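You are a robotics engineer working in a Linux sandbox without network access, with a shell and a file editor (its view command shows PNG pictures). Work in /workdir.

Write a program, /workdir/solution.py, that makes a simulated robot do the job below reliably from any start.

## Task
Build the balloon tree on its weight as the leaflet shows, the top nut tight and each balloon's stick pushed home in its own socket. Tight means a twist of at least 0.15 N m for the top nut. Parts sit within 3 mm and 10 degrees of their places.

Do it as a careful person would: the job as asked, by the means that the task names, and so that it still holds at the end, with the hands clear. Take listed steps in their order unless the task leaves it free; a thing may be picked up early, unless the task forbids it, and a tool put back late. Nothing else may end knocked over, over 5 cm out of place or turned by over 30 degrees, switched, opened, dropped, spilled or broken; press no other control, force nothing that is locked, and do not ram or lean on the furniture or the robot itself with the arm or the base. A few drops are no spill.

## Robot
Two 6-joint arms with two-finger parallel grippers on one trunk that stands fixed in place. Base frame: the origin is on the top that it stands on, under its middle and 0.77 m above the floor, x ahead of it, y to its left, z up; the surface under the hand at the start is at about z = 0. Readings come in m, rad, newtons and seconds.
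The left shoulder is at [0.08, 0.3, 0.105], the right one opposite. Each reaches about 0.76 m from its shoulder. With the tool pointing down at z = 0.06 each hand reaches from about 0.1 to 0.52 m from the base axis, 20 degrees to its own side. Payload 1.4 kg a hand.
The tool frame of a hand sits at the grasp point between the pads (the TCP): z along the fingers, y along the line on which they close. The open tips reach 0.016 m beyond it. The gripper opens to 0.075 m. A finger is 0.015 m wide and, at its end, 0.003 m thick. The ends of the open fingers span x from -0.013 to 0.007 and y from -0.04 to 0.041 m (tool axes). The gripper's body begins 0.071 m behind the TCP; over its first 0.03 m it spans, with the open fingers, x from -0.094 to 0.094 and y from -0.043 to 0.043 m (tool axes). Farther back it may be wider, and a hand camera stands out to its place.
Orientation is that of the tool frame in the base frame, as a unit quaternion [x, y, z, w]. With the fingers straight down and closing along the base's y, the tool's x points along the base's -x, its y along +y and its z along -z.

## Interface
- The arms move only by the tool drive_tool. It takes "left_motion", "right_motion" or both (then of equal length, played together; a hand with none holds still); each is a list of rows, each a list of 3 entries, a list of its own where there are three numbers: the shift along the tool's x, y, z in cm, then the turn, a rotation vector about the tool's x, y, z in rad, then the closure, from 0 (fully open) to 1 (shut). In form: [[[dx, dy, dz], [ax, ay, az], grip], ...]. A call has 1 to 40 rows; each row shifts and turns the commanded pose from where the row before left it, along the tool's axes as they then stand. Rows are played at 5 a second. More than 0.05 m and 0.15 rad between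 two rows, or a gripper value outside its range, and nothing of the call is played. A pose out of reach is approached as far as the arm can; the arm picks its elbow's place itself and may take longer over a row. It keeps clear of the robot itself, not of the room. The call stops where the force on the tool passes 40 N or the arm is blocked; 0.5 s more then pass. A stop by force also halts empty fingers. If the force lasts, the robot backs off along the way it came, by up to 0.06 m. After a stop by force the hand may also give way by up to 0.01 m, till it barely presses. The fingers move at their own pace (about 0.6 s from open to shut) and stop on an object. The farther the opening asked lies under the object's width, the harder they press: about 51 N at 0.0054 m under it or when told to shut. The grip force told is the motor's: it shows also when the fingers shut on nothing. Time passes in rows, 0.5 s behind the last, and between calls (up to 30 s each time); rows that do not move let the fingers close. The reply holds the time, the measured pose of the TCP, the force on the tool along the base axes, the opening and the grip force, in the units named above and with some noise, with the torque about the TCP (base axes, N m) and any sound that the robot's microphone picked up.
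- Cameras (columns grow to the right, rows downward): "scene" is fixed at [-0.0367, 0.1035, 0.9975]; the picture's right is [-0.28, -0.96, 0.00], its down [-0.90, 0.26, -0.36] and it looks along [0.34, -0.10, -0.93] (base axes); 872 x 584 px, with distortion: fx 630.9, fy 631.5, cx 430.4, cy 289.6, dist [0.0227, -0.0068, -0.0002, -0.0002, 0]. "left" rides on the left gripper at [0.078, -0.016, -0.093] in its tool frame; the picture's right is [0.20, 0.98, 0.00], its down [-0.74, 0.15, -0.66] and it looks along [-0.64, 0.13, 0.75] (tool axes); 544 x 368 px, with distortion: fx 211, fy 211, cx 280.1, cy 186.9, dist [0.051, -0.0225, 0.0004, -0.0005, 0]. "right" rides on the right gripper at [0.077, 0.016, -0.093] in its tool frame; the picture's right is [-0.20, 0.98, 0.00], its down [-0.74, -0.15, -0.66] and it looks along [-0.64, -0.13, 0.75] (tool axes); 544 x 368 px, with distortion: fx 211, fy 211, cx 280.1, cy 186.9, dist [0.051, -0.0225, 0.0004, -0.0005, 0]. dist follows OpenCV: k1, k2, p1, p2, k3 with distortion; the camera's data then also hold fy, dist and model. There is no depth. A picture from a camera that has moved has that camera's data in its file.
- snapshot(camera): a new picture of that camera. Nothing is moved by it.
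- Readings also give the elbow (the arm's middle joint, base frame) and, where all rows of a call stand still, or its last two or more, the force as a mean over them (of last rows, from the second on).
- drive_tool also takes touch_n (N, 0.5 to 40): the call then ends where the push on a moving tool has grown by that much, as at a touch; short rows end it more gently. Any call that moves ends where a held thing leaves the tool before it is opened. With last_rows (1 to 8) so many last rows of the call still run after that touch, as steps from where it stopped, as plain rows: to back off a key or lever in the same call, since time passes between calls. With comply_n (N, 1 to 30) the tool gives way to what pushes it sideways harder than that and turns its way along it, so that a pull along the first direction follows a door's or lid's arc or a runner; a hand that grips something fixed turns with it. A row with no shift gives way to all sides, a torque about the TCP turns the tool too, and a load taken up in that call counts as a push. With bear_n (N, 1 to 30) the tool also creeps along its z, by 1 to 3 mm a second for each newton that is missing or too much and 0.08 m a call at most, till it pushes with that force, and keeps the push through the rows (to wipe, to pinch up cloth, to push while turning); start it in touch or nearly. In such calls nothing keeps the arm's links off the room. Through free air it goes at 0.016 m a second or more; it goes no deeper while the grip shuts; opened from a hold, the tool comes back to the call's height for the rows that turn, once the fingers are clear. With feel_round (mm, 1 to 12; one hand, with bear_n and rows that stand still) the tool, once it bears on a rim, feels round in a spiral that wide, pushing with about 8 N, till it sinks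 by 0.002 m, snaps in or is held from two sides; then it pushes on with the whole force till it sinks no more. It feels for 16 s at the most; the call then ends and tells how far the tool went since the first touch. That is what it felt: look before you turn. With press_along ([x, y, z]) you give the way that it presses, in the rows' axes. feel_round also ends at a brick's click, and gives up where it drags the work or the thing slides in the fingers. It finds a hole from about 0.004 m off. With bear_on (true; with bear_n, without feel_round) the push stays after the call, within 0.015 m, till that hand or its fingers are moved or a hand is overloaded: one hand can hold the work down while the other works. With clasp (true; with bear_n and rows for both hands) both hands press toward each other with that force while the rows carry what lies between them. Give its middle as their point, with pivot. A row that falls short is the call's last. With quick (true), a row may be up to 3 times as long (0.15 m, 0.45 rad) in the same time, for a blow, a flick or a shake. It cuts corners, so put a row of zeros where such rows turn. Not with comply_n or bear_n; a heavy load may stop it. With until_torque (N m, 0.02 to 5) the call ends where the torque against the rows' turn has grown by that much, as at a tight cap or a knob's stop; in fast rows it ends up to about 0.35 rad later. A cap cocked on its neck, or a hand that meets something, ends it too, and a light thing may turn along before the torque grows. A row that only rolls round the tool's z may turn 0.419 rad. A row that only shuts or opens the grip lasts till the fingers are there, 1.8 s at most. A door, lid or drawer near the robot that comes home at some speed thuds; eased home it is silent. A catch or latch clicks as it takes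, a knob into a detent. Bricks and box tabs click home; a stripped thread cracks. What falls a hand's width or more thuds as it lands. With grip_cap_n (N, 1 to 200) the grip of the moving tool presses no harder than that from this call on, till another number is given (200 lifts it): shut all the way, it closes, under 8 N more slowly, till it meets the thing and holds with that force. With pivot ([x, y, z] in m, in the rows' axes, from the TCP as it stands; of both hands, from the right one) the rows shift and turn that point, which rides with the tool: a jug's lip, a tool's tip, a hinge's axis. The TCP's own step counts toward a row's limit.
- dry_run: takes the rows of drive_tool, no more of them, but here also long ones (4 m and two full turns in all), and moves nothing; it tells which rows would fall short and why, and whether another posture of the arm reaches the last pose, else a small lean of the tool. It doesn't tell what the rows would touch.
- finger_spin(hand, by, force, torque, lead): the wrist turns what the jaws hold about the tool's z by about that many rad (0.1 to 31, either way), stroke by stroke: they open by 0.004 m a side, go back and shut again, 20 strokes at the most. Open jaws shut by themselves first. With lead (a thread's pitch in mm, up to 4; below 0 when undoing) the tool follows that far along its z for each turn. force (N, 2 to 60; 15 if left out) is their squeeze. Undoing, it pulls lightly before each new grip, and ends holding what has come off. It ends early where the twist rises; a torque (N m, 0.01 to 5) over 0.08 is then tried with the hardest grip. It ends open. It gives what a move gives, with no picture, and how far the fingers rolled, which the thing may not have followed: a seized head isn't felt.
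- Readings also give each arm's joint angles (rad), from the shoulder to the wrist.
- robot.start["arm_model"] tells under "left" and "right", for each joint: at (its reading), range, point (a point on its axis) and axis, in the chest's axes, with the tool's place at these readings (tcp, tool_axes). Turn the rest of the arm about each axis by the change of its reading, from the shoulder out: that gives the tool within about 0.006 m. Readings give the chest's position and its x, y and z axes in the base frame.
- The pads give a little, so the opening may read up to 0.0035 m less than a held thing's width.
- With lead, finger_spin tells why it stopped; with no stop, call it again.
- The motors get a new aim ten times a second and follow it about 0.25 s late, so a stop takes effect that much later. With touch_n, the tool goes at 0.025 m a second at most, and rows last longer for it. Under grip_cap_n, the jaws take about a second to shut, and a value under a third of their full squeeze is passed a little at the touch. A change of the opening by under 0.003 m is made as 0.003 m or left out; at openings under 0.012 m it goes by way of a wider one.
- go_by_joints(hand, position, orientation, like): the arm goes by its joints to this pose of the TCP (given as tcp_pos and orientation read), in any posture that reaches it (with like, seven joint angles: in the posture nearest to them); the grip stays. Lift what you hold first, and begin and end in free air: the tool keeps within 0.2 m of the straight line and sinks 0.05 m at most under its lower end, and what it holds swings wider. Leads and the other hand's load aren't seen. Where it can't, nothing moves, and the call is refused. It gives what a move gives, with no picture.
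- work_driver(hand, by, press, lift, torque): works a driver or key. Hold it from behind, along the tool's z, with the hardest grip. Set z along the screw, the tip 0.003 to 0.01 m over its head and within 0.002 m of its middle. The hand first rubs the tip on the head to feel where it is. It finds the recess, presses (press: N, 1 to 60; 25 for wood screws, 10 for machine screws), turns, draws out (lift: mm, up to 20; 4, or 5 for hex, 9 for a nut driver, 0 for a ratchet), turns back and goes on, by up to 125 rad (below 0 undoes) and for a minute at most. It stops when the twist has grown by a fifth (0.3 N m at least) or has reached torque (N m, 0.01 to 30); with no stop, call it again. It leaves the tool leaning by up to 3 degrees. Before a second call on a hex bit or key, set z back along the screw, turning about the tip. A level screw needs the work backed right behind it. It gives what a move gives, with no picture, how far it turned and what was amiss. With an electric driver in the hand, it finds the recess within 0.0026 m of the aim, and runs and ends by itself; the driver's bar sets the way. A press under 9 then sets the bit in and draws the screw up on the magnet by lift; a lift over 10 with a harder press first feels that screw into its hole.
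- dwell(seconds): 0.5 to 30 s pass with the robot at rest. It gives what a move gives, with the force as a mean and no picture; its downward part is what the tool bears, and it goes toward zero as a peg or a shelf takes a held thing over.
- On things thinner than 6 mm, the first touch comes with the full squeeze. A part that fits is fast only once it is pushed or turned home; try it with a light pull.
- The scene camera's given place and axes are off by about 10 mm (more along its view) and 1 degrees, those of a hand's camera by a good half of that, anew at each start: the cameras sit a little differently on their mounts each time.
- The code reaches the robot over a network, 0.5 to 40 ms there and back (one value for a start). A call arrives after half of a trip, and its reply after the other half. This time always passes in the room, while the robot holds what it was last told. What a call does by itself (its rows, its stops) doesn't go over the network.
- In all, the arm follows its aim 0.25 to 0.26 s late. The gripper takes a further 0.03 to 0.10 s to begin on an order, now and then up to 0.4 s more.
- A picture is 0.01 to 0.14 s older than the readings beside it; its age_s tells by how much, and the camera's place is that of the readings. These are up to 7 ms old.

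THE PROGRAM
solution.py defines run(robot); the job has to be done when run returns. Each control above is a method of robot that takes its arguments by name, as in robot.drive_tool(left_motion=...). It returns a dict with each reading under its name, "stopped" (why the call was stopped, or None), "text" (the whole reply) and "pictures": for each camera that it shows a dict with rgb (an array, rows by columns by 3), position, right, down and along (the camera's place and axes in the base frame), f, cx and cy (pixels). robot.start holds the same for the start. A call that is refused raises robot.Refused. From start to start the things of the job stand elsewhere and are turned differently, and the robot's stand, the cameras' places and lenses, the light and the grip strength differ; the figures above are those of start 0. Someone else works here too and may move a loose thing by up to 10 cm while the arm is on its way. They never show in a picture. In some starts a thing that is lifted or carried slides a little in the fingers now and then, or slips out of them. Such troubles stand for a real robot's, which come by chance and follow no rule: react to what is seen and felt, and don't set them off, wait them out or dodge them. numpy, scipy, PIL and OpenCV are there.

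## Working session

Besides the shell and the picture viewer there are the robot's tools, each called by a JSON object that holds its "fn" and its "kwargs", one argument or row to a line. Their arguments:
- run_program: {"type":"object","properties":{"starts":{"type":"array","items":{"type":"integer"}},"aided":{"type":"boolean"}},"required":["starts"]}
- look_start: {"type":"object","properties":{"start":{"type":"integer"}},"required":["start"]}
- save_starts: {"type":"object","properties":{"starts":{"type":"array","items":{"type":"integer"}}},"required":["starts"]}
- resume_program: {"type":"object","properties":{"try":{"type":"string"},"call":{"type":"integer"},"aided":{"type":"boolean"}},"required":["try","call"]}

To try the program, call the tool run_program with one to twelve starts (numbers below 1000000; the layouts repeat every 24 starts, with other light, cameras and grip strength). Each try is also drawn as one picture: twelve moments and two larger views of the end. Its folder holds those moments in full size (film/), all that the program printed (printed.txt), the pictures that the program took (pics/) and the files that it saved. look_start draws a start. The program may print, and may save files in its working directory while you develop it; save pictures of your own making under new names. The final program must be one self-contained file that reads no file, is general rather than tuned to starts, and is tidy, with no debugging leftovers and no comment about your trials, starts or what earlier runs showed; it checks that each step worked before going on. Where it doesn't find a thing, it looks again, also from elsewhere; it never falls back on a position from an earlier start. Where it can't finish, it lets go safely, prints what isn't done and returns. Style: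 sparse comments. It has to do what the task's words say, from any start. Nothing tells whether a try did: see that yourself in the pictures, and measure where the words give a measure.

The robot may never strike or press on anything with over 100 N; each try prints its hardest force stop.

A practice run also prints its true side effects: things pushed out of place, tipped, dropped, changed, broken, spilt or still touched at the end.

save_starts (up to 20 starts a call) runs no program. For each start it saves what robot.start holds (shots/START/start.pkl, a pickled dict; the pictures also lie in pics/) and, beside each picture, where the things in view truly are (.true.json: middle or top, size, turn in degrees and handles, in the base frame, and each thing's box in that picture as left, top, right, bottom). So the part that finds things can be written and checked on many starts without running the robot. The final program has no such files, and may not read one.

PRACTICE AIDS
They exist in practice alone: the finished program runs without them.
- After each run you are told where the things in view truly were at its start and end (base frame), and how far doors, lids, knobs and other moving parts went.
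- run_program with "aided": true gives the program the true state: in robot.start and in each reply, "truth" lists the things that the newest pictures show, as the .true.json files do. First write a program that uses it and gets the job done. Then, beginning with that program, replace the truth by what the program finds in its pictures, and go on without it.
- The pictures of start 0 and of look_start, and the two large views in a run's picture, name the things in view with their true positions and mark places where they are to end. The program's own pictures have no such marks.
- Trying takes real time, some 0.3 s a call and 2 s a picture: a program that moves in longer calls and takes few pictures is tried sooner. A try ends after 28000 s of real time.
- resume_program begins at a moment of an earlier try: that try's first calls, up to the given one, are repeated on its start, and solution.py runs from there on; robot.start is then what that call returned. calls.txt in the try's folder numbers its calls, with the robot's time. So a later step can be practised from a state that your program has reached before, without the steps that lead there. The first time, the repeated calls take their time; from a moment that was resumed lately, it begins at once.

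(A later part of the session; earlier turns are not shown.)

```bash
cd /workdir && wc -l src/*.py && cat src/f_find.py
```

```text
   177 src/a_geom.py
    44 src/b0_paint.py
   149 src/b1_shape.py
   153 src/c_models.py
   165 src/d_sight.py
   223 src/e_world.py
   375 src/f_find.py
   175 src/g_room.py
   256 src/h_arms.py
   182 src/i_plan.py
   237 src/j_watch.py
   255 src/k_job.py
   201 src/l_plan.py
   366 src/m_build.py
    12 src/n_run.py
  2970 total


# ---------------------------------------------------------------- finding things

RNG = np.random.default_rng(0)
BODY_PAINT = {'purple': 'purple', 'teal': 'teal', 'pink': 'pink', 'star': 'gold', 'bow': 'red', 'nut': 'rose',
              'hub4': 'white', 'hub2': 'white', 'sleeve': 'gold'}
NEEDED = {'purple': 2, 'teal': 2, 'pink': 2, 'star': 1, 'bow': 1, 'nut': 1, 'hub4': 1, 'hub2': 1, 'sleeve': 2}
RESTING = {'sleeve': (0, 90), 'nut': (0, 90), 'bow': (0, 39, 129, 180), 'hub2': (0, 90, 180), 'hub4': (0, 180)}
SUNK = {'bow': 0, **dict.fromkeys(BALLOONS, 0.018)}
LOOSE, SEATED = np.repeat([0.006, 0.24], 3), np.array([0.006, 0.006, 0.001, 0.03, 0.03, 0.24])
EVIDENCE = np.concatenate([PAINT_TABLE + 0.4 * np.clip(1 - PAINT_TABLE - GROUND, 0, 1), [1 - GROUND]])


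def heart_of(kind):
    return np.array([0, 0, BELLY.get(kind, {'bow': 0.011, 'hub4': 0.011, 'hub2': 0.011}.get(kind, 0))])


def floor_height(P, supports):
    height = np.zeros(P.shape[:-1])
    for shape, T in supports:
        top = shape.solids[0][3].max(0)
        inside = (np.abs((P - T[:3, 3]) @ T[:3, :2]) < top[:2] - 0.002).all(-1)
        height = np.maximum(height, inside * top[2])
    return height


def misfit(P, supports):
    """A toll for each set of points that sinks into the tops or floats over them."""
    above = (P[..., 2] - floor_height(P, supports)).min(1)
    return np.minimum(10 * np.maximum(-above, 0), 0.3) + np.minimum(4 * np.maximum(above - 0.008, 0), 0.15)


def colour_score(shape, Ts, shots, supports=None):
    """How well the colours in the shots agree with the shape standing at each of the poses."""
    P = apply(Ts, shape.probes[:, :3])
    N = shape.probes[:, 3:6] @ np.swapaxes(Ts[:, :3, :3], 1, 2)
    paint = shape.probes[:, 6].astype(int)
    total, count = 0, 0
    for shot in shots:
        codes = shot.look_up(P)
        facing = np.sum(N * (shot.C[:3, 3] - Ts[:, None, :3, 3]), -1) >= 0
        seen = (codes >= 0) * np.where(facing, 1, 0.5)
        total = total + EVIDENCE[np.where(facing, paint, -1), codes] * seen
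        count = count + seen
    return ((total + 0.3) / (count + 1)).mean(1) - (misfit(P, supports) if supports else 0)


def overlap(kind, T, shots):
    """How well the thing's picture at this pose matches the colours, less the share of its own colour that lies round it."""
    shape, cell = SHAPES[kind], 0.003 if kind in BALLOONS else 0.0015
    steps = np.arange(-shape.radius - 5 * cell, shape.radius + 5 * cell, cell)
    middle, total, count = apply(T, shape.middle), 0, 0.2
    for shot in shots:
        eye = shot.C[:3, 3]
        P = middle + brick(steps, steps, [0]) @ frame(unit(middle - eye), shot.C[:3, 0]).T
        paint = shape.paint_along(apply(inv(T), eye), (P - eye) @ T[:3, :3]).reshape(len(steps), -1)
        codes = shot.look_up(P).reshape(paint.shape)
        away = ndimage.distance_transform_cdt(paint < 0, 'taxicab')
        inner = (away == 0 if kind in BALLOONS else ndimage.binary_erosion(away == 0)) & (codes >= 0)
        ring = (away > 1) & (away < 5) & (codes >= 0)
        if inner.sum() > 7:
            weights = np.bincount(paint[inner])[paint[inner]] ** -0.3
            match = np.average(PAINT_TABLE[paint[inner], codes[inner]], weights=weights)
            share = np.mean(codes[away == 0] >= 0)
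            total += share * (match - PAINT[BODY_PAINT[kind]][codes[ring]].sum() / (ring.sum() + 1))
            count += share
    return total / count


def differ(kind, A, B, shift=0.008, turn=0.35):
    """Whether two poses of a thing are really different, given its symmetry."""
    D, fold = inv(A) @ B, SHAPES[kind].fold
    if kind == 'sleeve' and D[2, 2] < 0:
        D = D @ pose(rx(PI))
    spin = abs(wrap(heading(swing(D[:3, 2], EZ) @ D[:3, 0]), 2 * PI / fold)) if fold else 0
    return norm(apply(D, heart_of(kind)) - heart_of(kind)) > shift or max(angle(D[:3, 2], EZ), spin) > turn


def best_distinct(kind, Ts, score, n, **apart):
    chosen = []
    for i in np.argsort(-score)[:25 * n]:
        if len(chosen) < n and all(differ(kind, Ts[j], Ts[i], **apart) for j in chosen):
            chosen.append(i)
    return Ts[chosen], score[chosen]


def climb(kind, seeds, shots, steps, supports=None, chains=8, rounds=9):
    """Improve the best of the seed poses by random steps (shifts and turns along the base's axes)."""
    shape, heart = SHAPES[kind], heart_of(kind)
    Ts, score = best_distinct(kind, seeds, colour_score(shape, seeds, shots, supports), chains, turn=0.5)
    for k in range(rounds):
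        x = RNG.normal(size=(len(Ts) * 24, 6)) * steps * 0.8 ** k * (RNG.random((len(Ts) * 24, 6)) < 0.6)
        old = np.repeat(Ts, 24, 0)
        R = Rotation.from_rotvec(x[:, 3:]).as_matrix() @ old[:, :3, :3]
        trial = pose(R, old[:, :3, 3] + (old[:, :3, :3] - R) @ heart + x[:, :3])
        tried = colour_score(shape, trial, shots, supports).reshape(-1, 24)
        better = tried.max(1) > score
        Ts[better] = trial[np.arange(len(Ts)) * 24 + tried.argmax(1)][better]
        score = np.maximum(score, tried.max(1))
    return best_distinct(kind, Ts, score, chains)


def find_standing(kind, shots, xs, ys, yaws):
    """The pose of something that stands flat on the table."""
    grid = brick(xs, ys, yaws)
    seeds = pose(rz(grid[:, 2]), grid * [1, 1, 0])
    Ts, score = climb(kind, seeds, shots, [0.015, 0.015, 0, 0, 0, 0.15], chains=3, rounds=10)
    return Ts[0], score[0]


def doubt(kind, T, sigma):
    """Covariance of a pose in its own axes, from spreads along the base's axes about the thing's heart."""
    A = adjoint(pose(T[:3, :3].T, heart_of(kind)))
    return A @ np.diag(np.square(sigma)) @ A.T


def settle(kind, T, shots, others, sigma):
    """Fit one pose to the edges; gives the pose and how well the edges agree."""
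    shape, prior = SHAPES[kind], doubt(kind, T, sigma)
    x, rounds = np.zeros(6), 7
    for turn in range(rounds):
        if turn % 3 == 0:
            edges = [e for e in (Edges(shot, shape, T, shot.bodies + others) for shot in shots) if e.count > 5]
        H, b, A = np.zeros((6, 6)), np.zeros(6), adjoint(T)
        for e in edges:
            e.place(T)
            e.search(1.8 + 0.0045 * e.scale * max(0, 1 - turn / 5) ** 2)
            H6, b6 = e.equations(4e-4)
            H, b = H + A.T @ H6 @ A, b + A.T @ b6
        dx = np.linalg.solve(np.eye(6) + prior @ H, prior) @ (b + H @ x) - x
        x, T = x + dx, T @ twist(dx)
    return T, agreement(edges)


def agreement(edges):
    return sum(e.agreement() * e.count for e in edges) / (sum(e.count for e in edges) + 20)


def clearest(shots, point, n):
    """The shots that show a place best, from different sides."""
    near = point + 0.012 * np.vstack([np.zeros(3), np.eye(3), -np.eye(3)])
    worth = {s: np.mean(s.look_up(near) >= 0) * s.f[0] / max(norm(s.C[:3, 3] - point), 0.1) for s in shots}
    chosen = []
    while len(chosen) < n and worth and max(worth.values()) > 0:
        chosen.append(max(worth, key=worth.get))
        del worth[chosen[-1]]
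        for s in worth:
            worth[s] *= min(1, 0.6 + angle(s.C[:3, 3] - point, chosen[-1].C[:3, 3] - point))
    return chosen


def attitudes(kind):
    yaws = np.arange(24) * PI / 12
    if kind in BALLOONS:
        lying = [rx(pitch) @ rz(roll) for pitch in (1.2, 1.55, 1.85) for roll in (-0.7, -0.3, 0, 0.3, 0.7)]
        return np.concatenate([rz(yaws[:12])] + [rz(yaws) @ R for R in lying])
    spins = np.arange(3) * 2 * PI / 3 / SHAPES[kind].fold if SHAPES[kind].fold else [0]
    return np.concatenate([rz(yaws) @ rx(tilt) @ rz(spin) for tilt in np.linspace(0, PI, 7) for spin in spins])


def at_rest(kind, point, supports):
    """The poses in which a part stays on the top under the point, or stands in a hole of it."""
    turns, floor, found = rz(np.arange(24) * PI / 12), floor_height(point, supports), []
    for tilt in RESTING.get(kind, ()):
        R = np.concatenate([turns @ rx(np.radians(tilt)) @ rz(spin) for spin in ((0, PI / 4) if kind == 'bow' else (0,))])
        p = point - R @ heart_of(kind)
        p[:, 2] = floor - (R @ SHAPES[kind].corners.T)[:, 2].min(1)
        found += list(pose(R, p))
    if kind in SUNK and floor > 0:
        found += list(pose(turns[:12], [point[0], point[1], floor - SUNK[kind]]))
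    return np.array(found)


def judge(kind, T, shots, others, sigma):
    """Settle a pose; gives its worth by edges and colours, and the pose."""
    T, agree = settle(kind, T, shots[:5], others, sigma)
    return agree + overlap(kind, T, shots) if agree > 0.17 else 0, T


def fit_at(kind, point, shots, others, supports=None, guesses=()):
    """Poses that a thing of this kind might have near the point, best first: (worth, pose, spreads)."""
    views = clearest(shots, point, 6)
    if not views:
        return []
    R, step = attitudes(kind), 0.008 if kind in BALLOONS else 0.005
    tries = [(climb(kind, pose(R, point - R @ heart_of(kind)), views, [step] * 3 + [0.25] * 3, supports), LOOSE, 0)]
    resting = at_rest(kind, point, supports) if supports else []
    if len(resting):
        tries.append((climb(kind, resting, views, [step, step, 0, 0, 0, 0.25]), SEATED, 0.1))
    starts = [(T, sigma, bonus) for (Ts, score), sigma, bonus in tries for T in Ts[score > max(score[0] - 0.1, 0.42)][:4]]
    found = []
    for T, sigma, bonus in starts + [(T, LOOSE / 2, 0) for T in guesses]:
        worth, T = judge(kind, T, views, others, sigma)
        afloat = misfit(apply(T[None], SHAPES[kind].probes[:, :3]), supports)[0] if supports and not bonus else 0
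        found.append((worth + bonus - afloat, T, sigma))
    return sorted(found, key=lambda f: -f[0])


class Ballot:
    """Where in a region the shots agree on a colour."""

    def __init__(self, shots, low, high, cell=0.007):
        axes = [np.arange(a, b, cell) for a, b in zip(low, high)] + [np.array([0.012, 0.028, 0.045, 0.1])]
        self.P, self.shots, self.cell = np.stack(np.meshgrid(*axes, indexing='ij'), -1), shots, cell
        self.pixels = []
        for shot in shots:
            uv, _, inside = shot.project(self.P.reshape(-1, 3))
            self.pixels.append((np.flatnonzero(inside), (uv[inside] + 0.5).astype(np.int32) @ [1, shot.size[0]]))

    def peaks(self, kind, n):
        total, count = np.zeros((2, self.P.size // 3))
        for shot, (i, pixel) in zip(self.shots, self.pixels):
            codes = shot.codes.ravel()[pixel]
            total[i] += PAINT[BODY_PAINT[kind]][codes] * (codes >= 0)
            count[i] += codes >= 0
        blur = (0.012 if kind in BALLOONS else 0.005) / self.cell
        votes = ndimage.gaussian_filter((total / (count + 1)).reshape(self.P.shape[:3]), (blur, blur, 0))
        wide = int(9 * blur) + 7
        votes -= np.maximum(ndimage.grey_opening(votes, (wide, 1, 1)), ndimage.grey_opening(votes, (1, wide, 1)))
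        if kind not in BALLOONS:
            votes[..., -1] = 0
        out = []
        while len(out) < n and votes.max() > 0.15:
            out.append(self.P[np.unravel_index(votes.argmax(), votes.shape)])
            votes[norm((self.P - out[-1])[..., :2]) < (0.05 if kind in BALLOONS else 0.022)] = 0
        return out


def find_parts(wanted, shots, known, supports, least=0.9, but=(), guesses=(), low=(0.05, -0.58), high=(0.62, 0.75)):
    """Look for parts that aren't among the known bodies; gives (kind, worth, pose, spreads) for each."""
    ballot, known, found = Ballot(shots, low, high), list(known), []
    for shot in shots:
        shot.blank([body for body in known if not any(body[1] is T for _, T in supports)], afresh=True)
    for kind, n in wanted.items():
        options = [fit for T in guesses for fit in fit_at(kind, apply(T, heart_of(kind)), shots, known, supports, [T])[:1]]
        for point in ballot.peaks(kind, n + 8):
            options += fit_at(kind, point, shots, known, supports)[:1]
            sure = [T for worth, T, _ in options if worth > 1.25]
            if sum(all(differ(kind, A, B, 0.02, 9) for B in sure[:k]) for k, A in enumerate(sure)) >= n:
                break
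        for worth, T, sigma in sorted(options, key=lambda f: -f[0]):
            heart = apply(T, heart_of(kind))[None]
            free = all(shape.distance(apply(inv(B), heart))[0] > 0.005 for shape, B in known)
            refuted = any(kind == other and norm(heart[0] - spot) < 0.015 for other, spot in but)
            if n and free and worth > (1.1 if refuted else least):
                n -= 1
                found.append((kind, worth, T, sigma))
                known.append((SHAPES[kind], T))
                for shot in shots:
                    shot.blank(known[-1:])
    return found


def balance(shots, slabs):
    """Take each camera's colour cast out, going by the grey boards."""
    gains = {}
    for camera in {shot.camera for shot in shots}:
        greys = [BOARD_TINT[None] * 0.3]
        for shot in (s for s in shots if s.camera == camera):
            uv, _, inside = shot.project(np.vstack([apply(t.T, t.shape.probes[:36, :3]) for t in slabs]))
            rgb = shot.colours(uv[inside])
            greys.append(rgb[(PAINT['grey'][colour_code(rgb)] > 0.3) & (rgb[:, 1] > 0.17)])
        greys = np.vstack(greys)
        gains[camera] = np.float32(np.clip(BOARD_TINT / np.median(greys / greys[:, 1:2], 0), 0.87, 1.15) / 255)
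    for shot in shots:
        shot.gain = gains[shot.camera]
    return gains


def hole_darkness(T, shots):
    P = apply(T, np.vstack([np.zeros(3), circle(0.007, 0, 8)]) + BOW_HOLE)
    dips = [0]
    for shot in shots:
        uv, depth, inside = shot.project(P)
        if inside.all() and not shot.hidden(P[:1], shot.bodies)[0]:
            light = shot.colours(uv).sum(1) + 0.03
            dips.append(np.clip(1 - light[0] / np.median(light[1:]), 0, 1) * min(1, shot.f[0] / depth[0] / 1000))
    return sum(dips)


def socket_side(T, shots, bodies):
    """Positive if the nut's socket is on the +z end of the pose: its hole is grey inside, the threaded one dark red."""
    vote = 0
    for shot in shots:
        end = np.sign((shot.C[:3, 3] - T[:3, 3]) @ T[:3, 2])
        z = end * NUT / 2
        core, face = (apply(T, np.vstack([circle(r, z, 12) for r in radii])) for radii in ((0.0007, 0.0016), (0.0065, 0.009)))
        sight = shot.C[:3, 3] - core.mean(0)
        worth = end * unit(sight) @ T[:3, 2] * (0.15 / max(norm(sight), 0.12)) ** 3
        if worth > 0.25 and shot.project(face)[2].all() and not shot.hidden(np.vstack([core, face[:12]]), shot.bodies + bodies).any():
            (r0, g0, _), (r1, g1, _) = (np.median(shot.colours(shot.project(P)[0]), 0) for P in (core, face))
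            vote += end * worth * np.clip(0.85 - (r0 - g0) / (r0 + g0 + 0.04) * (r1 + g1 + 0.04) / max(r1 - g1, 0.03), -0.6, 0.6)
    return vote


def changed(before, after):
    """Whether something besides the robot has moved between two pictures of the scene camera."""
    a, b = (cv2.GaussianBlur(shot.rgb * shot.gain, (0, 0), 1.5) for shot in (before, after))
    robot = cv2.dilate(((before.codes < 0) | (after.codes < 0)).astype(np.uint8), np.ones((45, 45)))
    moved = (np.abs(a - b * a.mean() / b.mean()).max(2) > 0.12) & (robot == 0)
    return ndimage.binary_opening(moved, np.ones((4, 4))).sum() > 40


def shift_by_colours(world, shots, at, scale, n=160):
    """Move some of the unknowns toward where the colours in the shots suit the things best."""
    dx, score = np.zeros((n, len(world.cov))), np.zeros(n)
    dx[:, at] = scale * RNG.multivariate_normal(np.zeros(len(at)), world.cov[np.ix_(at, at)], n)
    for shot in shots:
        frames, camera = world.aim(shot)
        for thing in world.things:
            T, A = world.locate(thing, frames)
            d = dx @ (A - camera)[:, :-12].T
            if d.any():
                score += colour_score(thing.shape, pose(Rotation.from_rotvec(d[:, 3:]).as_matrix(), d[:, :3]) @ T, [shot])
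    world.nudge(dx[np.argsort(-score)[:n // 16]].mean(0))


def calibrate(world, shots):
    """Fit the arms, their cameras and the things to the shots: first by colours, then by edges."""
    memo, fits = world.memo(), []
    own = {hand: [shot for shot in shots if shot.camera == hand] for hand in HANDS}
    while len(fits) < 4 and all(worth < 0.5 for worth, _ in fits):
        world.recall(memo)
        for scale in (1, 0.8, 0.6, 0.45, 0.3, 0.2):
            for hand in HANDS:
                shift_by_colours(world, own[hand], np.r_[world.error_at[hand], world.foot_at[hand]], scale)
            for thing in world.things:
                shift_by_colours(world, shots, np.r_[thing.at], scale)
        for reach, rounds in ((20, 8), (10, 7), (6, 6)):
            world.cov = memo[0]
            edges = world.absorb(shots, world.things, 0.001, rounds, True, reach)
        worth = min(agreement([e for (shot, key), e in edges.items() if shot in own[hand] and key in world.things]) for hand in HANDS)
        fits.append((worth, world.memo()))
    world.recall(max(fits, key=lambda fit: fit[0])[1])
    for shot in shots:
        world.aim(shot)


def place_scene_camera(world, shot):
    """The fixed camera may see few edges, and many false ones: its fit is begun many times."""
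    memo, fits = world.memo(), []
    for _ in range(20):
        world.recall(memo)
        for scale in (1.5, 1, 0.6, 0.3):
            shift_by_colours(world, [shot], np.r_[world.mount_at['scene']], scale)
        for reach in (10, 5):
            world.cov = memo[0]
            edges = world.absorb([shot], world.things, reach=reach)
        fits.append((agreement(edges.values()), world.memo()))
    world.recall(max(fits, key=lambda fit: fit[0])[1])
    world.aim(shot)


def read_table(world, shots):
    """Calibrate arms and cameras on the boards and the weight, and add these and the leaflet; the first shot is the scene's."""
    for shot in shots:
        world.aim(shot)
        shot.blank([], afresh=True)
    square_on = -PI / 2 + np.linspace(-0.3, 0.3, 4)
    xs = np.arange(0.2, 0.45, 0.03)
    for kind, ys, yaws in (('block', np.arange(0.1, 0.42, 0.03), square_on), ('board', np.arange(-0.38, -0.05, 0.03), square_on),
                           ('weight', np.arange(-0.18, 0.19, 0.03), np.arange(8) * PI / 8)):
        world.add(kind, find_standing(kind, shots, xs, ys, yaws)[0], [0.012, 0.012, 0, 0, 0, 0.06])
    block, board, weight = world.things
    calibrate(world, shots[1:])
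    place_scene_camera(world, shots[0])
    if hole_darkness(weight.T @ pose(rz(PI)), shots) > hole_darkness(weight.T, shots):
        weight.T = weight.T @ pose(rz(PI))
    gains = balance(shots, (block, board))
    for shot in shots:
        shot.blank([(weight.shape, weight.T)], afresh=True)
    T, _ = find_standing('leaflet', shots, np.arange(0.56, 0.76, 0.03), np.arange(-0.3, 0.2, 0.05), square_on)
    world.add('leaflet', T, [0.015, 0.008, 0, 0, 0, 0.04])
    return gains
```

```bash
cd /workdir && cat src/k_job.py
```

```text
# ---------------------------------------------------------------- handling things

TIP = np.array([0.001, 0, 0.016])
GRIPPED = np.array([0.0015, 0.0005, 0.0015, 0.03, 0.07, 0.04])
SLIDE = np.array([0.001, 0.0003, 0.001, 0.015, 0.04, 0.02])
NUDGED = np.diag(np.square([0.001, 0.001, 0, 0, 0, 0.012]))


def in_hand_doubt(T, sigma):
    """Covariance of a held thing's pose, from spreads along the tool's axes about the TCP."""
    A = adjoint(inv(T))
    return A @ np.diag(np.square(sigma)) @ A.T


def midway_poses(hand, n=7000):
    """Poses that the tool can take up between the arms."""
    spots = RNG.uniform([0.2, -0.32, 0.08], [0.48, 0.32, 0.34], (n, 3))
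    tools = pose(attitudes_of_tool(hand, spots.mean(0), n), spots)
    q, within = ik(hand, tools)
    return tools[within & (posture_margin(q) > 0.15)]


MIDWAY = {hand: midway_poses(hand) for hand in HANDS}


class Handler(Watcher):
    """Takes things, carries them and lets them go."""

    def take_options(self, hand, thing, leeway, extra=()):
        """Rated grasps, each with the pose to take the thing at. A balloon may be taken askew: the closing fingers turn it."""
        room, at, found = self.room(hand, (OTHER[hand], thing), laden=False), self.where(thing), {}
        room.bodies += extra
        for skew in (0, 0.2, -0.2, 0.4, -0.4)[:5 if thing.kind in BALLOONS else 1]:
            candidates = grasps(thing.kind) if skew or not leeway else [grasp.widened(-4 * leeway) for grasp in grasps(thing.kind)]
            options = rated(room, at @ symmetries(thing.kind), candidates, partial(taking, graze=2 * leeway), leeway, skew)
            for grasp, (ease, T) in options.items():
                if ease - abs(skew) > found.get(grasp, [-9])[0] and (not skew or grasp.turned(inv(at) @ T).opens_round(thing.shape)):
                    found[grasp] = ease - abs(skew), T
        return found

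    def reach(self, hand, T):
        self.travel(hand, self.room(hand).solve(T)[0])

    def grip(self, hand, thing, grasp, S, cameras, squeeze=200):
        """From in front of the thing: look, go in and shut the fingers. S is the symmetry under which the grasp is meant."""
        for back in np.arange(0, grasp.approach - 0.01, APPROACH / 2)[::-1]:
            if thing in self.look(cameras, [thing]):
                raise Setback('the %s is not where it was' % thing.kind)
            self.glide(hand, backed(self.where(thing) @ S @ grasp.G, back))
        self.servo(hand, self.where(thing) @ S @ grasp.G, within=0.0012, lever=0.035, tries=2)
        meant = max(symmetries(thing.kind), key=lambda X: np.sum(X * S))
        skew = norm(rlog(meant[:3, :3].T @ S[:3, :3]))
        if not -0.0045 < self.set_gap(hand, 0, grip_cap_n=squeeze) - grasp.width < 0.004 + 0.015 * skew:
            thing.sure = False
            self.set_gap(hand, grasp.opening, grip_cap_n=200)
            self.retreat(hand, grasp.approach - APPROACH / 2)
            raise Setback('the fingers did not shut on the %s' % thing.kind)
        T = inv(self.tool(hand)) @ self.where(thing)
        spot = T @ meant @ grasp.spot
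        axis = spot[:3, 2] * [1, 0, 1]
        side = np.sign(spot[1, 1]) * EY if thing.shape.fold and grasp.name in ('body', 'rod', 'faces') else spot[:3, 1]
        T = pose(frame(axis, np.cross(side, axis)), spot[:3, 3] * [1, 0, 1]) @ inv(spot) @ T
        if thing.kind == 'sleeve' and T[2, 2] > 0:
            T = T @ pose(rx(PI))
        self.world.reset(thing, hand, T, in_hand_doubt(T, GRIPPED) + np.diag([0, 0, 0, 0, 0, (0.6 * skew) ** 2]))

    def take(self, hand, thing, grasp, T, squeeze=200):
        S = inv(self.where(thing)) @ T
        self.shunned[hand].append(T @ grasp.G)
        self.make_room(hand, [tool for tool, _, _ in taking(T, grasp.G, grasp)])
        self.set_free_gap(hand, grasp.opening)
        self.reach(hand, backed(T @ grasp.G, grasp.approach))
        self.grip(hand, thing, grasp, S, [hand], squeeze)
        self.shunned[hand].pop()

    def fetch(self, hand, thing, grasp, T):
        """Pick a part up. A peg is drawn from its hole with a light grip: cocked, it would take the board along."""
        foot = apply(T, [0, 0, thing.shape.corners[:, 2].min()])
        slab = next((slab for slab in (self.block, self.board) if floor_height(foot, [(slab.shape, slab.T)]) > 0), None)
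        stuck_in = slab and foot[2] < slab.shape.corners[:, 2].max() - 0.008 and T[2, 2] > 0.95
        self.take(hand, thing, grasp, T, 6 if stuck_in else 200)
        start = self.tool(hand)
        risen = self.draw_out(hand, apply(inv(start), foot), slab.shape.corners[:, 2].max() - foot[2]) if stuck_in else True
        try:
            if risen:
                self.glide(hand, shifted(start, LIFT * EZ), 0.005)
                self.set_gap(hand, 0, grip_cap_n=200)
                if slab:
                    self.world.loosen(slab, 4 * NUDGED)
                self.check_load(hand, [hand])
        finally:
            weighed_down = self.arms[hand].gap > 0.002 and (self.tool(hand) - start)[2, 3] < LIFT - 0.01
            if not risen or stuck_in and weighed_down and (slab.seen < 20 or slab.agreement < 0.3):
                self.glide(hand, start, 0.004)
                self.release(hand, grasp.opening)
                self.retreat(hand, grasp.approach)
                self.world.loosen(slab, 9 * NUDGED)
                self.shunned[hand].append(start)
                thing.sure = slab.sure = False
                raise Setback('the %s is jammed in the %s' % (thing.kind, slab.kind))

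    def draw_out(self, hand, foot, depth):
        """Raise the tool in short steps that keep a point of it upright over a hole; true if it gets above the hole's depth."""
        start, risen, strain = self.tool(hand), 0, 0.007
        for _ in range(12):
            self.servo(hand, shifted(start, (risen + 0.005) * EZ), foot, EZ, 0, 0.04, 1, 1, strain)
            before, risen = risen, (apply(self.tool(hand), foot) - apply(start, foot))[2]
            if risen > depth - 0.005:
                return True
            strain = min(strain + 0.004 * (risen < before + 0.001), 0.025)
        return False

    def check_load(self, hand, cameras, shots=()):
        """See how the thing lies in the fingers now."""
        thing = self.held(hand)
        if self.arms[hand].gap > 0.002:
            shots, before, fits = [*shots, *map(self.snap, cameras)], self.world.memo(), []
            for scale in (1, 5):
                self.world.recall(before)
                self.world.loosen(thing, in_hand_doubt(thing.T, scale * SLIDE))
                lost = self.study(shots, [thing])
                fits.append((thing.agreement - 0.01 * scale, lost, self.world.memo()))
                if thing.agreement > 0.35 or thing.seen < 25:
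                    break
            _, lost, memo = max(fits, key=lambda fit: fit[0])
            self.world.recall(memo)
            if thing not in self.heed(lost):
                return
        thing.sure = False
        raise Setback('the %s is not in the fingers as it was' % thing.kind)

    def refit(self, hand, shots, lead):
        """Fit the held thing afresh; a pose that suits the shots better by the lead replaces the estimate."""
        thing, tool = self.held(hand), self.tool(hand)
        T, others = tool @ thing.T, self.bodies((*HANDS, thing))
        guesses = tool @ pose(Rotation.from_rotvec(RNG.normal(size=(24, 3)) * 0.35).as_matrix()) @ thing.T
        fits = fit_at(thing.kind, apply(T, heart_of(thing.kind)), shots, others, guesses=guesses)
        if fits and fits[0][0] > max(judge(thing.kind, T, shots, others, LOOSE / 2)[0] + lead, 0.75):
            T = inv(tool) @ fits[0][1]
            self.world.reset(thing, hand, T, in_hand_doubt(T, GRIPPED))

    def release(self, hand, gap, parent=None):
        self.play(hand, [self.arms[hand].q])
        self.world.attach(self.held(hand), parent, self.stances())
        self.set_gap(hand, gap)

    def retreat(self, hand, distance=APPROACH):
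        room, T = self.room(hand), self.tool(hand)
        ends = [backed(T, distance * share) for share in (1, 0.66, 0.4)]
        self.glide(hand, next((end for end in ends if room.solve(end)[1] > 0.02), ends[-1]))

    def holding(self, hand):
        """The grasp that the hand truly has."""
        thing = self.held(hand)
        return Grasp('held', np.eye(4), round(self.arms[hand].gap + 0.001, 4), 0, inv(thing.T)).led_in(thing.shape)

    def matches(self, thing, giver, firsts, seconds):
        """Yields pairs of rated grasps, the first by the giver, that fit on the thing together, with poses in which both arms reach."""
        turns, room = symmetries(thing.kind), self.room(OTHER[giver])
        pairs = [(a, b, S) for a in firsts for b in seconds for S in turns[::max(len(turns) // 8, 1)]]
        worth = np.array([firsts[a] + seconds[b] for a, b, _ in pairs])
        some = np.argsort(-worth - 1.5 * RNG.random(len(pairs)))[:1000]
        pairs = [(a, b.turned(S)) for a, b, S in (pairs[k] for k in some)]
        apart = hand_room(giver, pairs)
        for k in np.argsort(-worth[some] - 30 * np.minimum(apart, 0.012) - 0.2 * RNG.random(len(some))):
            if apart[k] > 0.004:
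                T = MIDWAY[giver] @ inv(pairs[k][0].G)
                T = T[room.solve(T @ pairs[k][1].G)[1] > 0.15]
                if len(T):
                    yield *pairs[k], T

    def meeting(self, thing, giver, first, second, T):
        """The best of these poses of the thing for passing it from the giver's grasp to the other hand's, or None."""
        holds = {giver: first, OTHER[giver]: second}
        rooms = {hand: self.room(hand, (*HANDS, thing), g.opening, False) for hand, g in holds.items()}
        T, B = T[:250], shape_beads(thing.shape)
        ease = np.min([ease_of(rooms[hand], [(backed(T @ g.G, back), g.opening, 0.015) for back in (0, g.approach)])
                       for hand, g in holds.items()], 0)
        ease[clearance_of(apply(T, B[:, :3]), B[:, 3], rooms[giver].bodies) < 0.025] = -1
        order = np.flatnonzero(ease > 0)
        for k in order[np.argsort(apply(T[order], heart_of(thing.kind)[None])[:, 0, 2] - ease[order])][:12]:
            at, off = ({hand: rooms[hand].solve(backed(T[k] @ g.G, far * g.approach))[0] for hand, g in holds.items()} for far in (0, 1))
            if min(rooms[hand].apart(mine[hand], rooms[OTHER[hand]], theirs[OTHER[hand]])
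                   for hand in HANDS for mine, theirs in ((at, at), (at, off), (off, at))) > 0.03:
                return T[k]
        return None

    def hand_over(self, giver, grasp, T):
        thing, taker, hold = self.held(giver), OTHER[giver], self.holding(giver)
        self.make_room(giver, [T @ hold.G])
        self.reach(giver, T @ hold.G)
        self.check_load(giver, [giver])
        self.set_free_gap(taker, grasp.opening)
        self.reach(taker, backed(self.where(thing) @ grasp.G, grasp.approach))
        self.check_load(giver, HANDS)
        self.grip(taker, thing, grasp, np.eye(4), HANDS)
        self.set_gap(giver, hold.opening)
        self.retreat(giver, hold.approach)
        self.check_load(taker, HANDS)

    def set_down(self, hand, keep_off=()):
        """Lay what the hand holds on a free part of the table, as low as it goes."""
        thing, n = self.held(hand), 3000
        room = self.room(hand, (OTHER[hand],))
        spots = RNG.uniform([0.12, 0, 0], [0.48, 0.52, 0], (n, 3)) * [1, 1 if hand == 'left' else -1, 1]
        tools = pose(attitudes_of_tool(hand, [0.35, 0.3 if hand == 'left' else -0.3, 0], n), spots)
        B = np.vstack([room.beads, tool_beads(hand, self.holding(hand).opening)])
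        tools[:, 2, 3] = 0.002 - (apply(tools, B[:, :3])[..., 2] - B[:, 3]).min(1)
        tools = tools[np.all([room.solve(T)[1] > 0.1 for T in (tools, shifted(tools, LIFT * EZ), backed(tools, APPROACH))], 0)]
        heights = apply(tools @ thing.T, heart_of(thing.kind)[None])[:, 0, 2]
        for T in tools[np.argsort(heights)]:
            P = apply(T @ thing.T, shape_beads(thing.shape)[:, :3])
            if (clearance_of(P, 0, room.bodies + list(keep_off), False) > 0.035
                    and room.clearance(room.solve(shifted(T, 0.02 * EZ))[0])[0] > 0.02):
                self.make_room(hand, [T])
                self.reach(hand, shifted(T, LIFT * EZ))
                self.glide(hand, T, 0.004)
                self.release(hand, self.holding(hand).opening)
                self.retreat(hand)
                thing.sure = False
                return
        raise Setback('there is no room to lay the %s down' % thing.kind)

    def brace_poses(self, hand, point, keep_off):
        """Poses, in the weight's frame, in which the shut fingertips stand on its deck; best first."""
        n, W = 12000, self.weight.T
        R = attitudes_of_tool(hand, W[:3, 3], n)
        R = R[R[:, 2, 2] < -0.5]
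        spots = apply(W, np.c_[RNG.uniform(-1, 1, (len(R), 2)) * [0.056, 0.061], np.full(len(R), DECK)])
        tools = pose(R, spots - R @ TIP)[norm(spots - W[:3, 3]) > 0.055]
        room = self.room(hand, (OTHER[hand],), gap=0)
        room.bodies += keep_off
        ease = ease_of(room, [(shifted(tools, 0.012 * EZ), 0, 0.006), (shifted(backed(tools, 0.03), 0.012 * EZ), 0, 0.01)])
        x, y, z = apply(inv(tools @ self.world.mount[hand]), point[None])[:, 0].T
        worth = ease + 0.1 * ((np.abs(x) < z) & (y > -0.75 * z) & (y < 0.2 * z)) - 0.4 * tools[:, 2, 2]
        order = np.flatnonzero(ease > 0)
        return inv(W) @ tools[order[np.argsort(-worth[order])]]

    def brace(self, hand, G, force):
        """Hold the weight down with the fingertips."""
        self.set_free_gap(hand, 0.003)
        self.reach(hand, shifted(backed(self.weight.T @ G, 0.03), 0.012 * EZ))
        self.look([hand])
        self.glide(hand, shifted(self.weight.T @ G, 0.012 * EZ))
        self.glide(hand, self.weight.T @ G, 0.003)
        self.lean(hand, -force * EZ)

    def lean(self, hand, force):
        """Build up a force at the tool, from where it stands."""
        arm = self.arms[hand]
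        effort = force @ jacobian(hand, self.posture(hand))[:3]
        goal = arm.q + effort * (1 / STIFFNESS + np.r_[0, FLEX])
        return self.play(hand, np.linspace(arm.aim, goal, 2 + int(np.abs(goal - arm.aim).max() / 0.03))[1:])
```

```bash
cd /workdir && cat src/j_watch.py
```

```text
# ---------------------------------------------------------------- keeping track of things

SURVEY = np.array([[0.32, -0.25, 1.96, 1.33, 0.91, 1.94], [-0.84, -0.1, 1.82, 1.28, 0.76, 1.89], [0.39, -0.32, 1.73, 1.45, 1.61, 0.79],
                   [0.6, -0.02, 1.57, 1.16, 2.18, 1.93], [1.29, -0.39, 1.76, 1.45, 1.79, 0.88], HOME, [0.04, -0.53, 1.87, 1.32, 1.49, -1.4],
                   [0.65, -0.17, 1.85, 1.37, 2.21, -1.9], [1.26, -0.53, 2.15, 1.32, 2.35, -1.4], [-0.74, -0.21, 1.62, 1.43, 1.5, -1.79]])
WEIGHT_ROOM = limb(drum(0.1, 0, 0.1, 0.13, 8))
ON_ROD = ('sleeve', 'hub4', 'hub2')
STAR = np.vstack([np.zeros(3), np.eye(3), -np.eye(3)])


def attitudes_of_tool(hand, toward, n):
    """Random turns of the tool, of the kind that the arm can take up near a point."""
    q = RNG.uniform([-0.6, 0, 0, 1.1, 0.35, -1.9], [0.6, 0, 0, 3.3, 2.8, 1.9], (n, 6))
    q[:, 0] += heading(apply(mirrored(hand, pose(None, -BASE)), toward) * [1, -1 if hand == 'left' else 1, 1])
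    return fk(hand, q)[:, :3, :3]


def sharpness(eye, point, axis):
    """How well a picture from the eye pins the point down in each direction; a stick along the axis shows little along itself."""
    v = unit(point - eye)
    along = axis - (v @ axis)[..., None] * v
    blind = 0.95 * v[..., None] * v[..., None, :] + 0.75 * along[..., None] * along[..., None, :]
    return (np.eye(3) - blind) / np.maximum(norm(point - eye), 0.11)[..., None, None] ** 2


def seen_share(eye, point, bodies, size):
    P = point + 0.4 * size * STAR + size * unit(eye - point)
    hidden = np.zeros(len(P), bool)
    for shape, T in bodies:
        hidden |= shape.hides((eye - T[:3, 3]) @ T[:3, :3], (P - T[:3, 3]) @ T[:3, :3])
    return 1 - hidden.mean()


class Watcher(Rig):
    """Finds the things, and checks on them."""

    def sweep(self, hand, postures):
        aims = [self.arms[hand].aim]
        for q in postures:
            aims += eased(hand, aims[-1], q)
        if self.play(hand, aims[1:] + aims[-1:])['stopped']:
            raise Setback('the %s arm was held up' % hand)

    def survey(self):
        for hand in HANDS:
            self.sweep(hand, [HOME, PARK])
        scene = self.snap('scene')
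        for _ in range(3):
            shots = [scene]
            for hand in HANDS:
                for q in SURVEY:
                    self.sweep(hand, [q])
                    shots.append(self.snap(hand))
                self.sweep(hand, [PARK])
            scene = self.snap('scene')
            if not changed(shots[0], scene):
                break
        self.gains = read_table(self.world, shots)
        self.block, self.board, self.weight, self.leaflet = self.world.things
        for thing in self.world.things:
            thing.sure = True
        self.gather(shots, least=0.75)

    def parts(self, kinds=NEEDED):
        return [thing for thing in self.world.things if thing.kind in kinds]

    def tree(self):
        return [thing for thing in self.world.things if self.weight in (thing, thing.parent)]

    def missing(self):
        return {kind: n - len(self.parts([kind])) for kind, n in NEEDED.items() if len(self.parts([kind])) < n}

    def gather(self, shots, wanted=None, **options):
        """Add those of the missing parts to the world that the shots show."""
        known, found = self.bodies(HANDS), []
        for kind, _, T, sigma in find_parts(wanted or self.missing(), shots, known, known[:2], **options):
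            found.append(self.world.add(kind, T, np.zeros(6)))
            self.world.reset(found[-1], None, T, doubt(kind, T, sigma / 2))
            found[-1].sure = kind in BALLOONS and T[2, 2] > 0.95
        return found

    def lose(self, thing):
        self.world.things.remove(thing)

    def look(self, cameras, things=()):
        return self.heed(self.study([self.snap(camera) for camera in cameras], things))

    def heed(self, lost):
        for thing in lost:
            thing.sure = False
        if self.weight in lost:
            raise Setback('the weight is not where it was')
        return lost

    def study(self, shots, things):
        """Refine the estimate; gives the things that the shots don't show where they should be."""
        things = list(dict.fromkeys([*things, self.block, self.board, *self.tree()]))
        memo, lost = self.world.memo(), []
        while True:
            things = [thing for thing in things if thing not in lost and thing.parent not in lost]
            edges = self.world.absorb(shots, things)
            for thing in things:
                own = [e for (_, key), e in edges.items() if key is thing]
                thing.seen, thing.agreement = sum(e.count for e in own), agreement(own)
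            amiss = [t for t in things if t.seen > 25 and t.agreement < 0.2 * t.seen / (t.seen + 20)
                     and not (t.parent is self.weight and t.kind in ON_ROD)]
            if not amiss:
                return lost
            lost += amiss
            self.world.recall(memo)

    def eye(self, hand):
        return (self.tool(hand) @ self.world.mount[hand])[:3, 3]

    def vantage(self, hand, point, eyes=(), keep_off=(), facing=None, axis=np.zeros(3), level=False):
        """A posture from which the hand's camera adds most to what the eyes see of the point, or None."""
        n, mount, here = 4000, self.world.mount[hand], self.posture(hand)
        room, bodies = self.room(hand, gap=NARROW), self.bodies((hand,))
        room.bodies += keep_off
        known = sum(sharpness(eye, point, axis) for eye in eyes) + np.eye(3)
        size = 0.006 if level else 0.013 if axis.any() else 0.022

        def best(q):
            C = room.tool(q) @ mount
            x, y, z = apply(inv(C), point[None])[:, 0].T
            ok = (np.abs(x) < 0.75 * z) & (-y > 0.1 * z) & (-y < 0.6 * z) & (z > 0.1) & (room.margin(q) > 0.15) & (q[:, 0] < 1.9)
            ok[ok] = room.clearance(q[ok]) > 0.018
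            q, places = q[ok], C[ok, :3, 3]
            blur = np.sum(np.linalg.inv(known + sharpness(places, point, axis)) * (np.eye(3) - 0.9 * np.outer(axis, axis)), (1, 2))
            cost = np.log(blur) + np.minimum(norm(q - here), 0.1) + 0.06 * norm(q - here)
            cost += 6 * level * np.maximum(unit(places - point) @ axis - 0.25, 0)
            targets = np.broadcast_to(point, places.shape)
            if facing is not None:
                along = unit(places - point) @ facing
                cost = cost - 3 * np.log(np.minimum(np.abs(along) / norm(facing), 0.8) + 0.05)
                targets = point + np.sign(along)[:, None] * facing
            return q[sorted(np.argsort(cost)[:50], key=lambda i: cost[i] - 3 * seen_share(places[i], targets[i], bodies, size))[:6]]

        ray = unit(np.c_[RNG.uniform(-0.7, 0.7, n), RNG.uniform(-0.55, -0.15, n), np.ones(n)])
        spot = apply(mount, ray * RNG.uniform(0.13, 0.38, (n, 1)))
        R = attitudes_of_tool(hand, point, n)
        q, margin = room.solve(pose(R, point - (R @ spot[..., None])[..., 0]))
        q = best(np.vstack([here, q[margin > 0.15]]))
        for spread in (0.15, 0.07):
            q = best(np.vstack([q, np.repeat(q, 60, 0) + RNG.normal(size=(60 * len(q), 6)) * spread * [0.5, 1, 1, 1, 1, 2]]))
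        return q[0] if len(q) else None

    def observe(self, hand, point, *arguments, **options):
        """Bring the hand's camera to a vantage, if there is one that it can get to."""
        for _ in range(2):
            q = self.vantage(hand, point, *arguments, **options)
            if q is not None:
                if self.arms[hand].gap > NARROW + 0.004:
                    self.set_free_gap(hand, NARROW)
                route = self.way_to(hand, q, (0.02, 0.014))
                if route:
                    self.travel(hand, q, route)
                    return True
        return False

    def close_up(self, point, shots, facing=None):
        """One more shot of a point, by the nearer hand if it can."""
        for hand in HANDS[::1 if point[1] > 0 else -1]:
            if not self.held(hand) and self.observe(hand, point, [shot.C[:3, 3] for shot in shots], facing=facing):
                return [self.snap(hand)]
        return []

    def examine(self, thing):
        """Look at a loose part from close by, and fit it afresh."""
        point, shots = apply(thing.T, heart_of(thing.kind)), []
        for _ in range(2):
            shots += self.close_up(point, shots)
        self.study(shots, [])
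        self.lose(thing)
        found = self.gather(shots + [self.snap('scene')], {thing.kind: 1}, guesses=[thing.T], low=point[:2] - 0.12, high=point[:2] + 0.12)
        if not found:
            self.refuted.append((thing.kind, point))
            raise Setback('the %s is not where it was' % thing.kind)
        thing = found[0]
        self.study(shots, found)
        for _ in range(4 if thing.kind == 'nut' else 0):
            vote = socket_side(thing.T, shots, self.bodies((*HANDS, thing)))
            if vote < 0:
                self.world.reset(thing, None, thing.T @ pose(rx(PI)), self.world.cov[thing.at, thing.at].diagonal() * np.eye(6))
            if abs(vote) > 0.25:
                break
            shots = self.close_up(thing.T[:3, 3], shots, thing.T[:3, 2] * NUT / 2) + shots
            self.study(shots[:1], found)
        thing.sure = True

    def tour(self):
        """Shots of the whole table, taken with heed to what stands on it."""
        shots = []
        for hand in HANDS:
            self.travel(hand, PARK)
        for hand in HANDS:
            for q in SURVEY:
                if self.room(hand).clearance(q)[0] > 0.03:
                    self.travel(hand, q)
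                    shots.append(self.snap(hand))
            self.travel(hand, PARK)
        return shots + [self.snap('scene')]

    def locate(self, base):
        """Make sure of where the weight or a board stands; tells whether it has moved."""
        before = base.T
        riders = [t for t in self.parts() if t.parent is None and floor_height(apply(t.T, heart_of(t.kind)), [(base.shape, before)]) > 0]
        self.world.loosen(base, 9 * NUDGED)
        for attempt in range(3):
            shots = self.tour() if attempt == 2 else [self.snap(camera) for camera in ('scene', *HANDS)]
            if base in self.study(shots, []) or base.seen < 40:
                near = np.linspace(-0.12, 0.12, 9)
                T = find_standing(base.kind, shots, before[0, 3] + near, before[1, 3] + near, heading(before[:3, 0]) + 5 * near)[0]
                self.world.reset(base, None, T, np.diag(np.square([0.008, 0.008, 0, 0, 0, 0.06])))
                if base in self.study(shots, []) or base.agreement < 0.3:
                    base.T = before
                    self.unknown = [(WEIGHT_ROOM, before)] * (base is self.weight)
                    for hand in HANDS:
                        self.travel(hand, PARK)
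                    continue
            self.unknown, base.sure = [], True
            moved = differ(base.kind, before, base.T, 0.006, 0.05)
            for thing in riders if moved else []:
                T = base.T @ inv(before) @ thing.T
                self.world.reset(thing, None, T, doubt(thing.kind, T, SEATED / 2))
            return moved
        raise Setback('the %s cannot be found' % base.kind)

    def take_stock(self):
        """Check on all loose parts, and look for the missing ones."""
        shots = self.tour()
        for thing in self.study(shots, [thing for thing in self.parts() if thing.parent is None]):
            if thing.kind in NEEDED and thing.parent is None:
                self.lose(thing)
        self.gather(shots, least=0.75, but=self.refuted)
```

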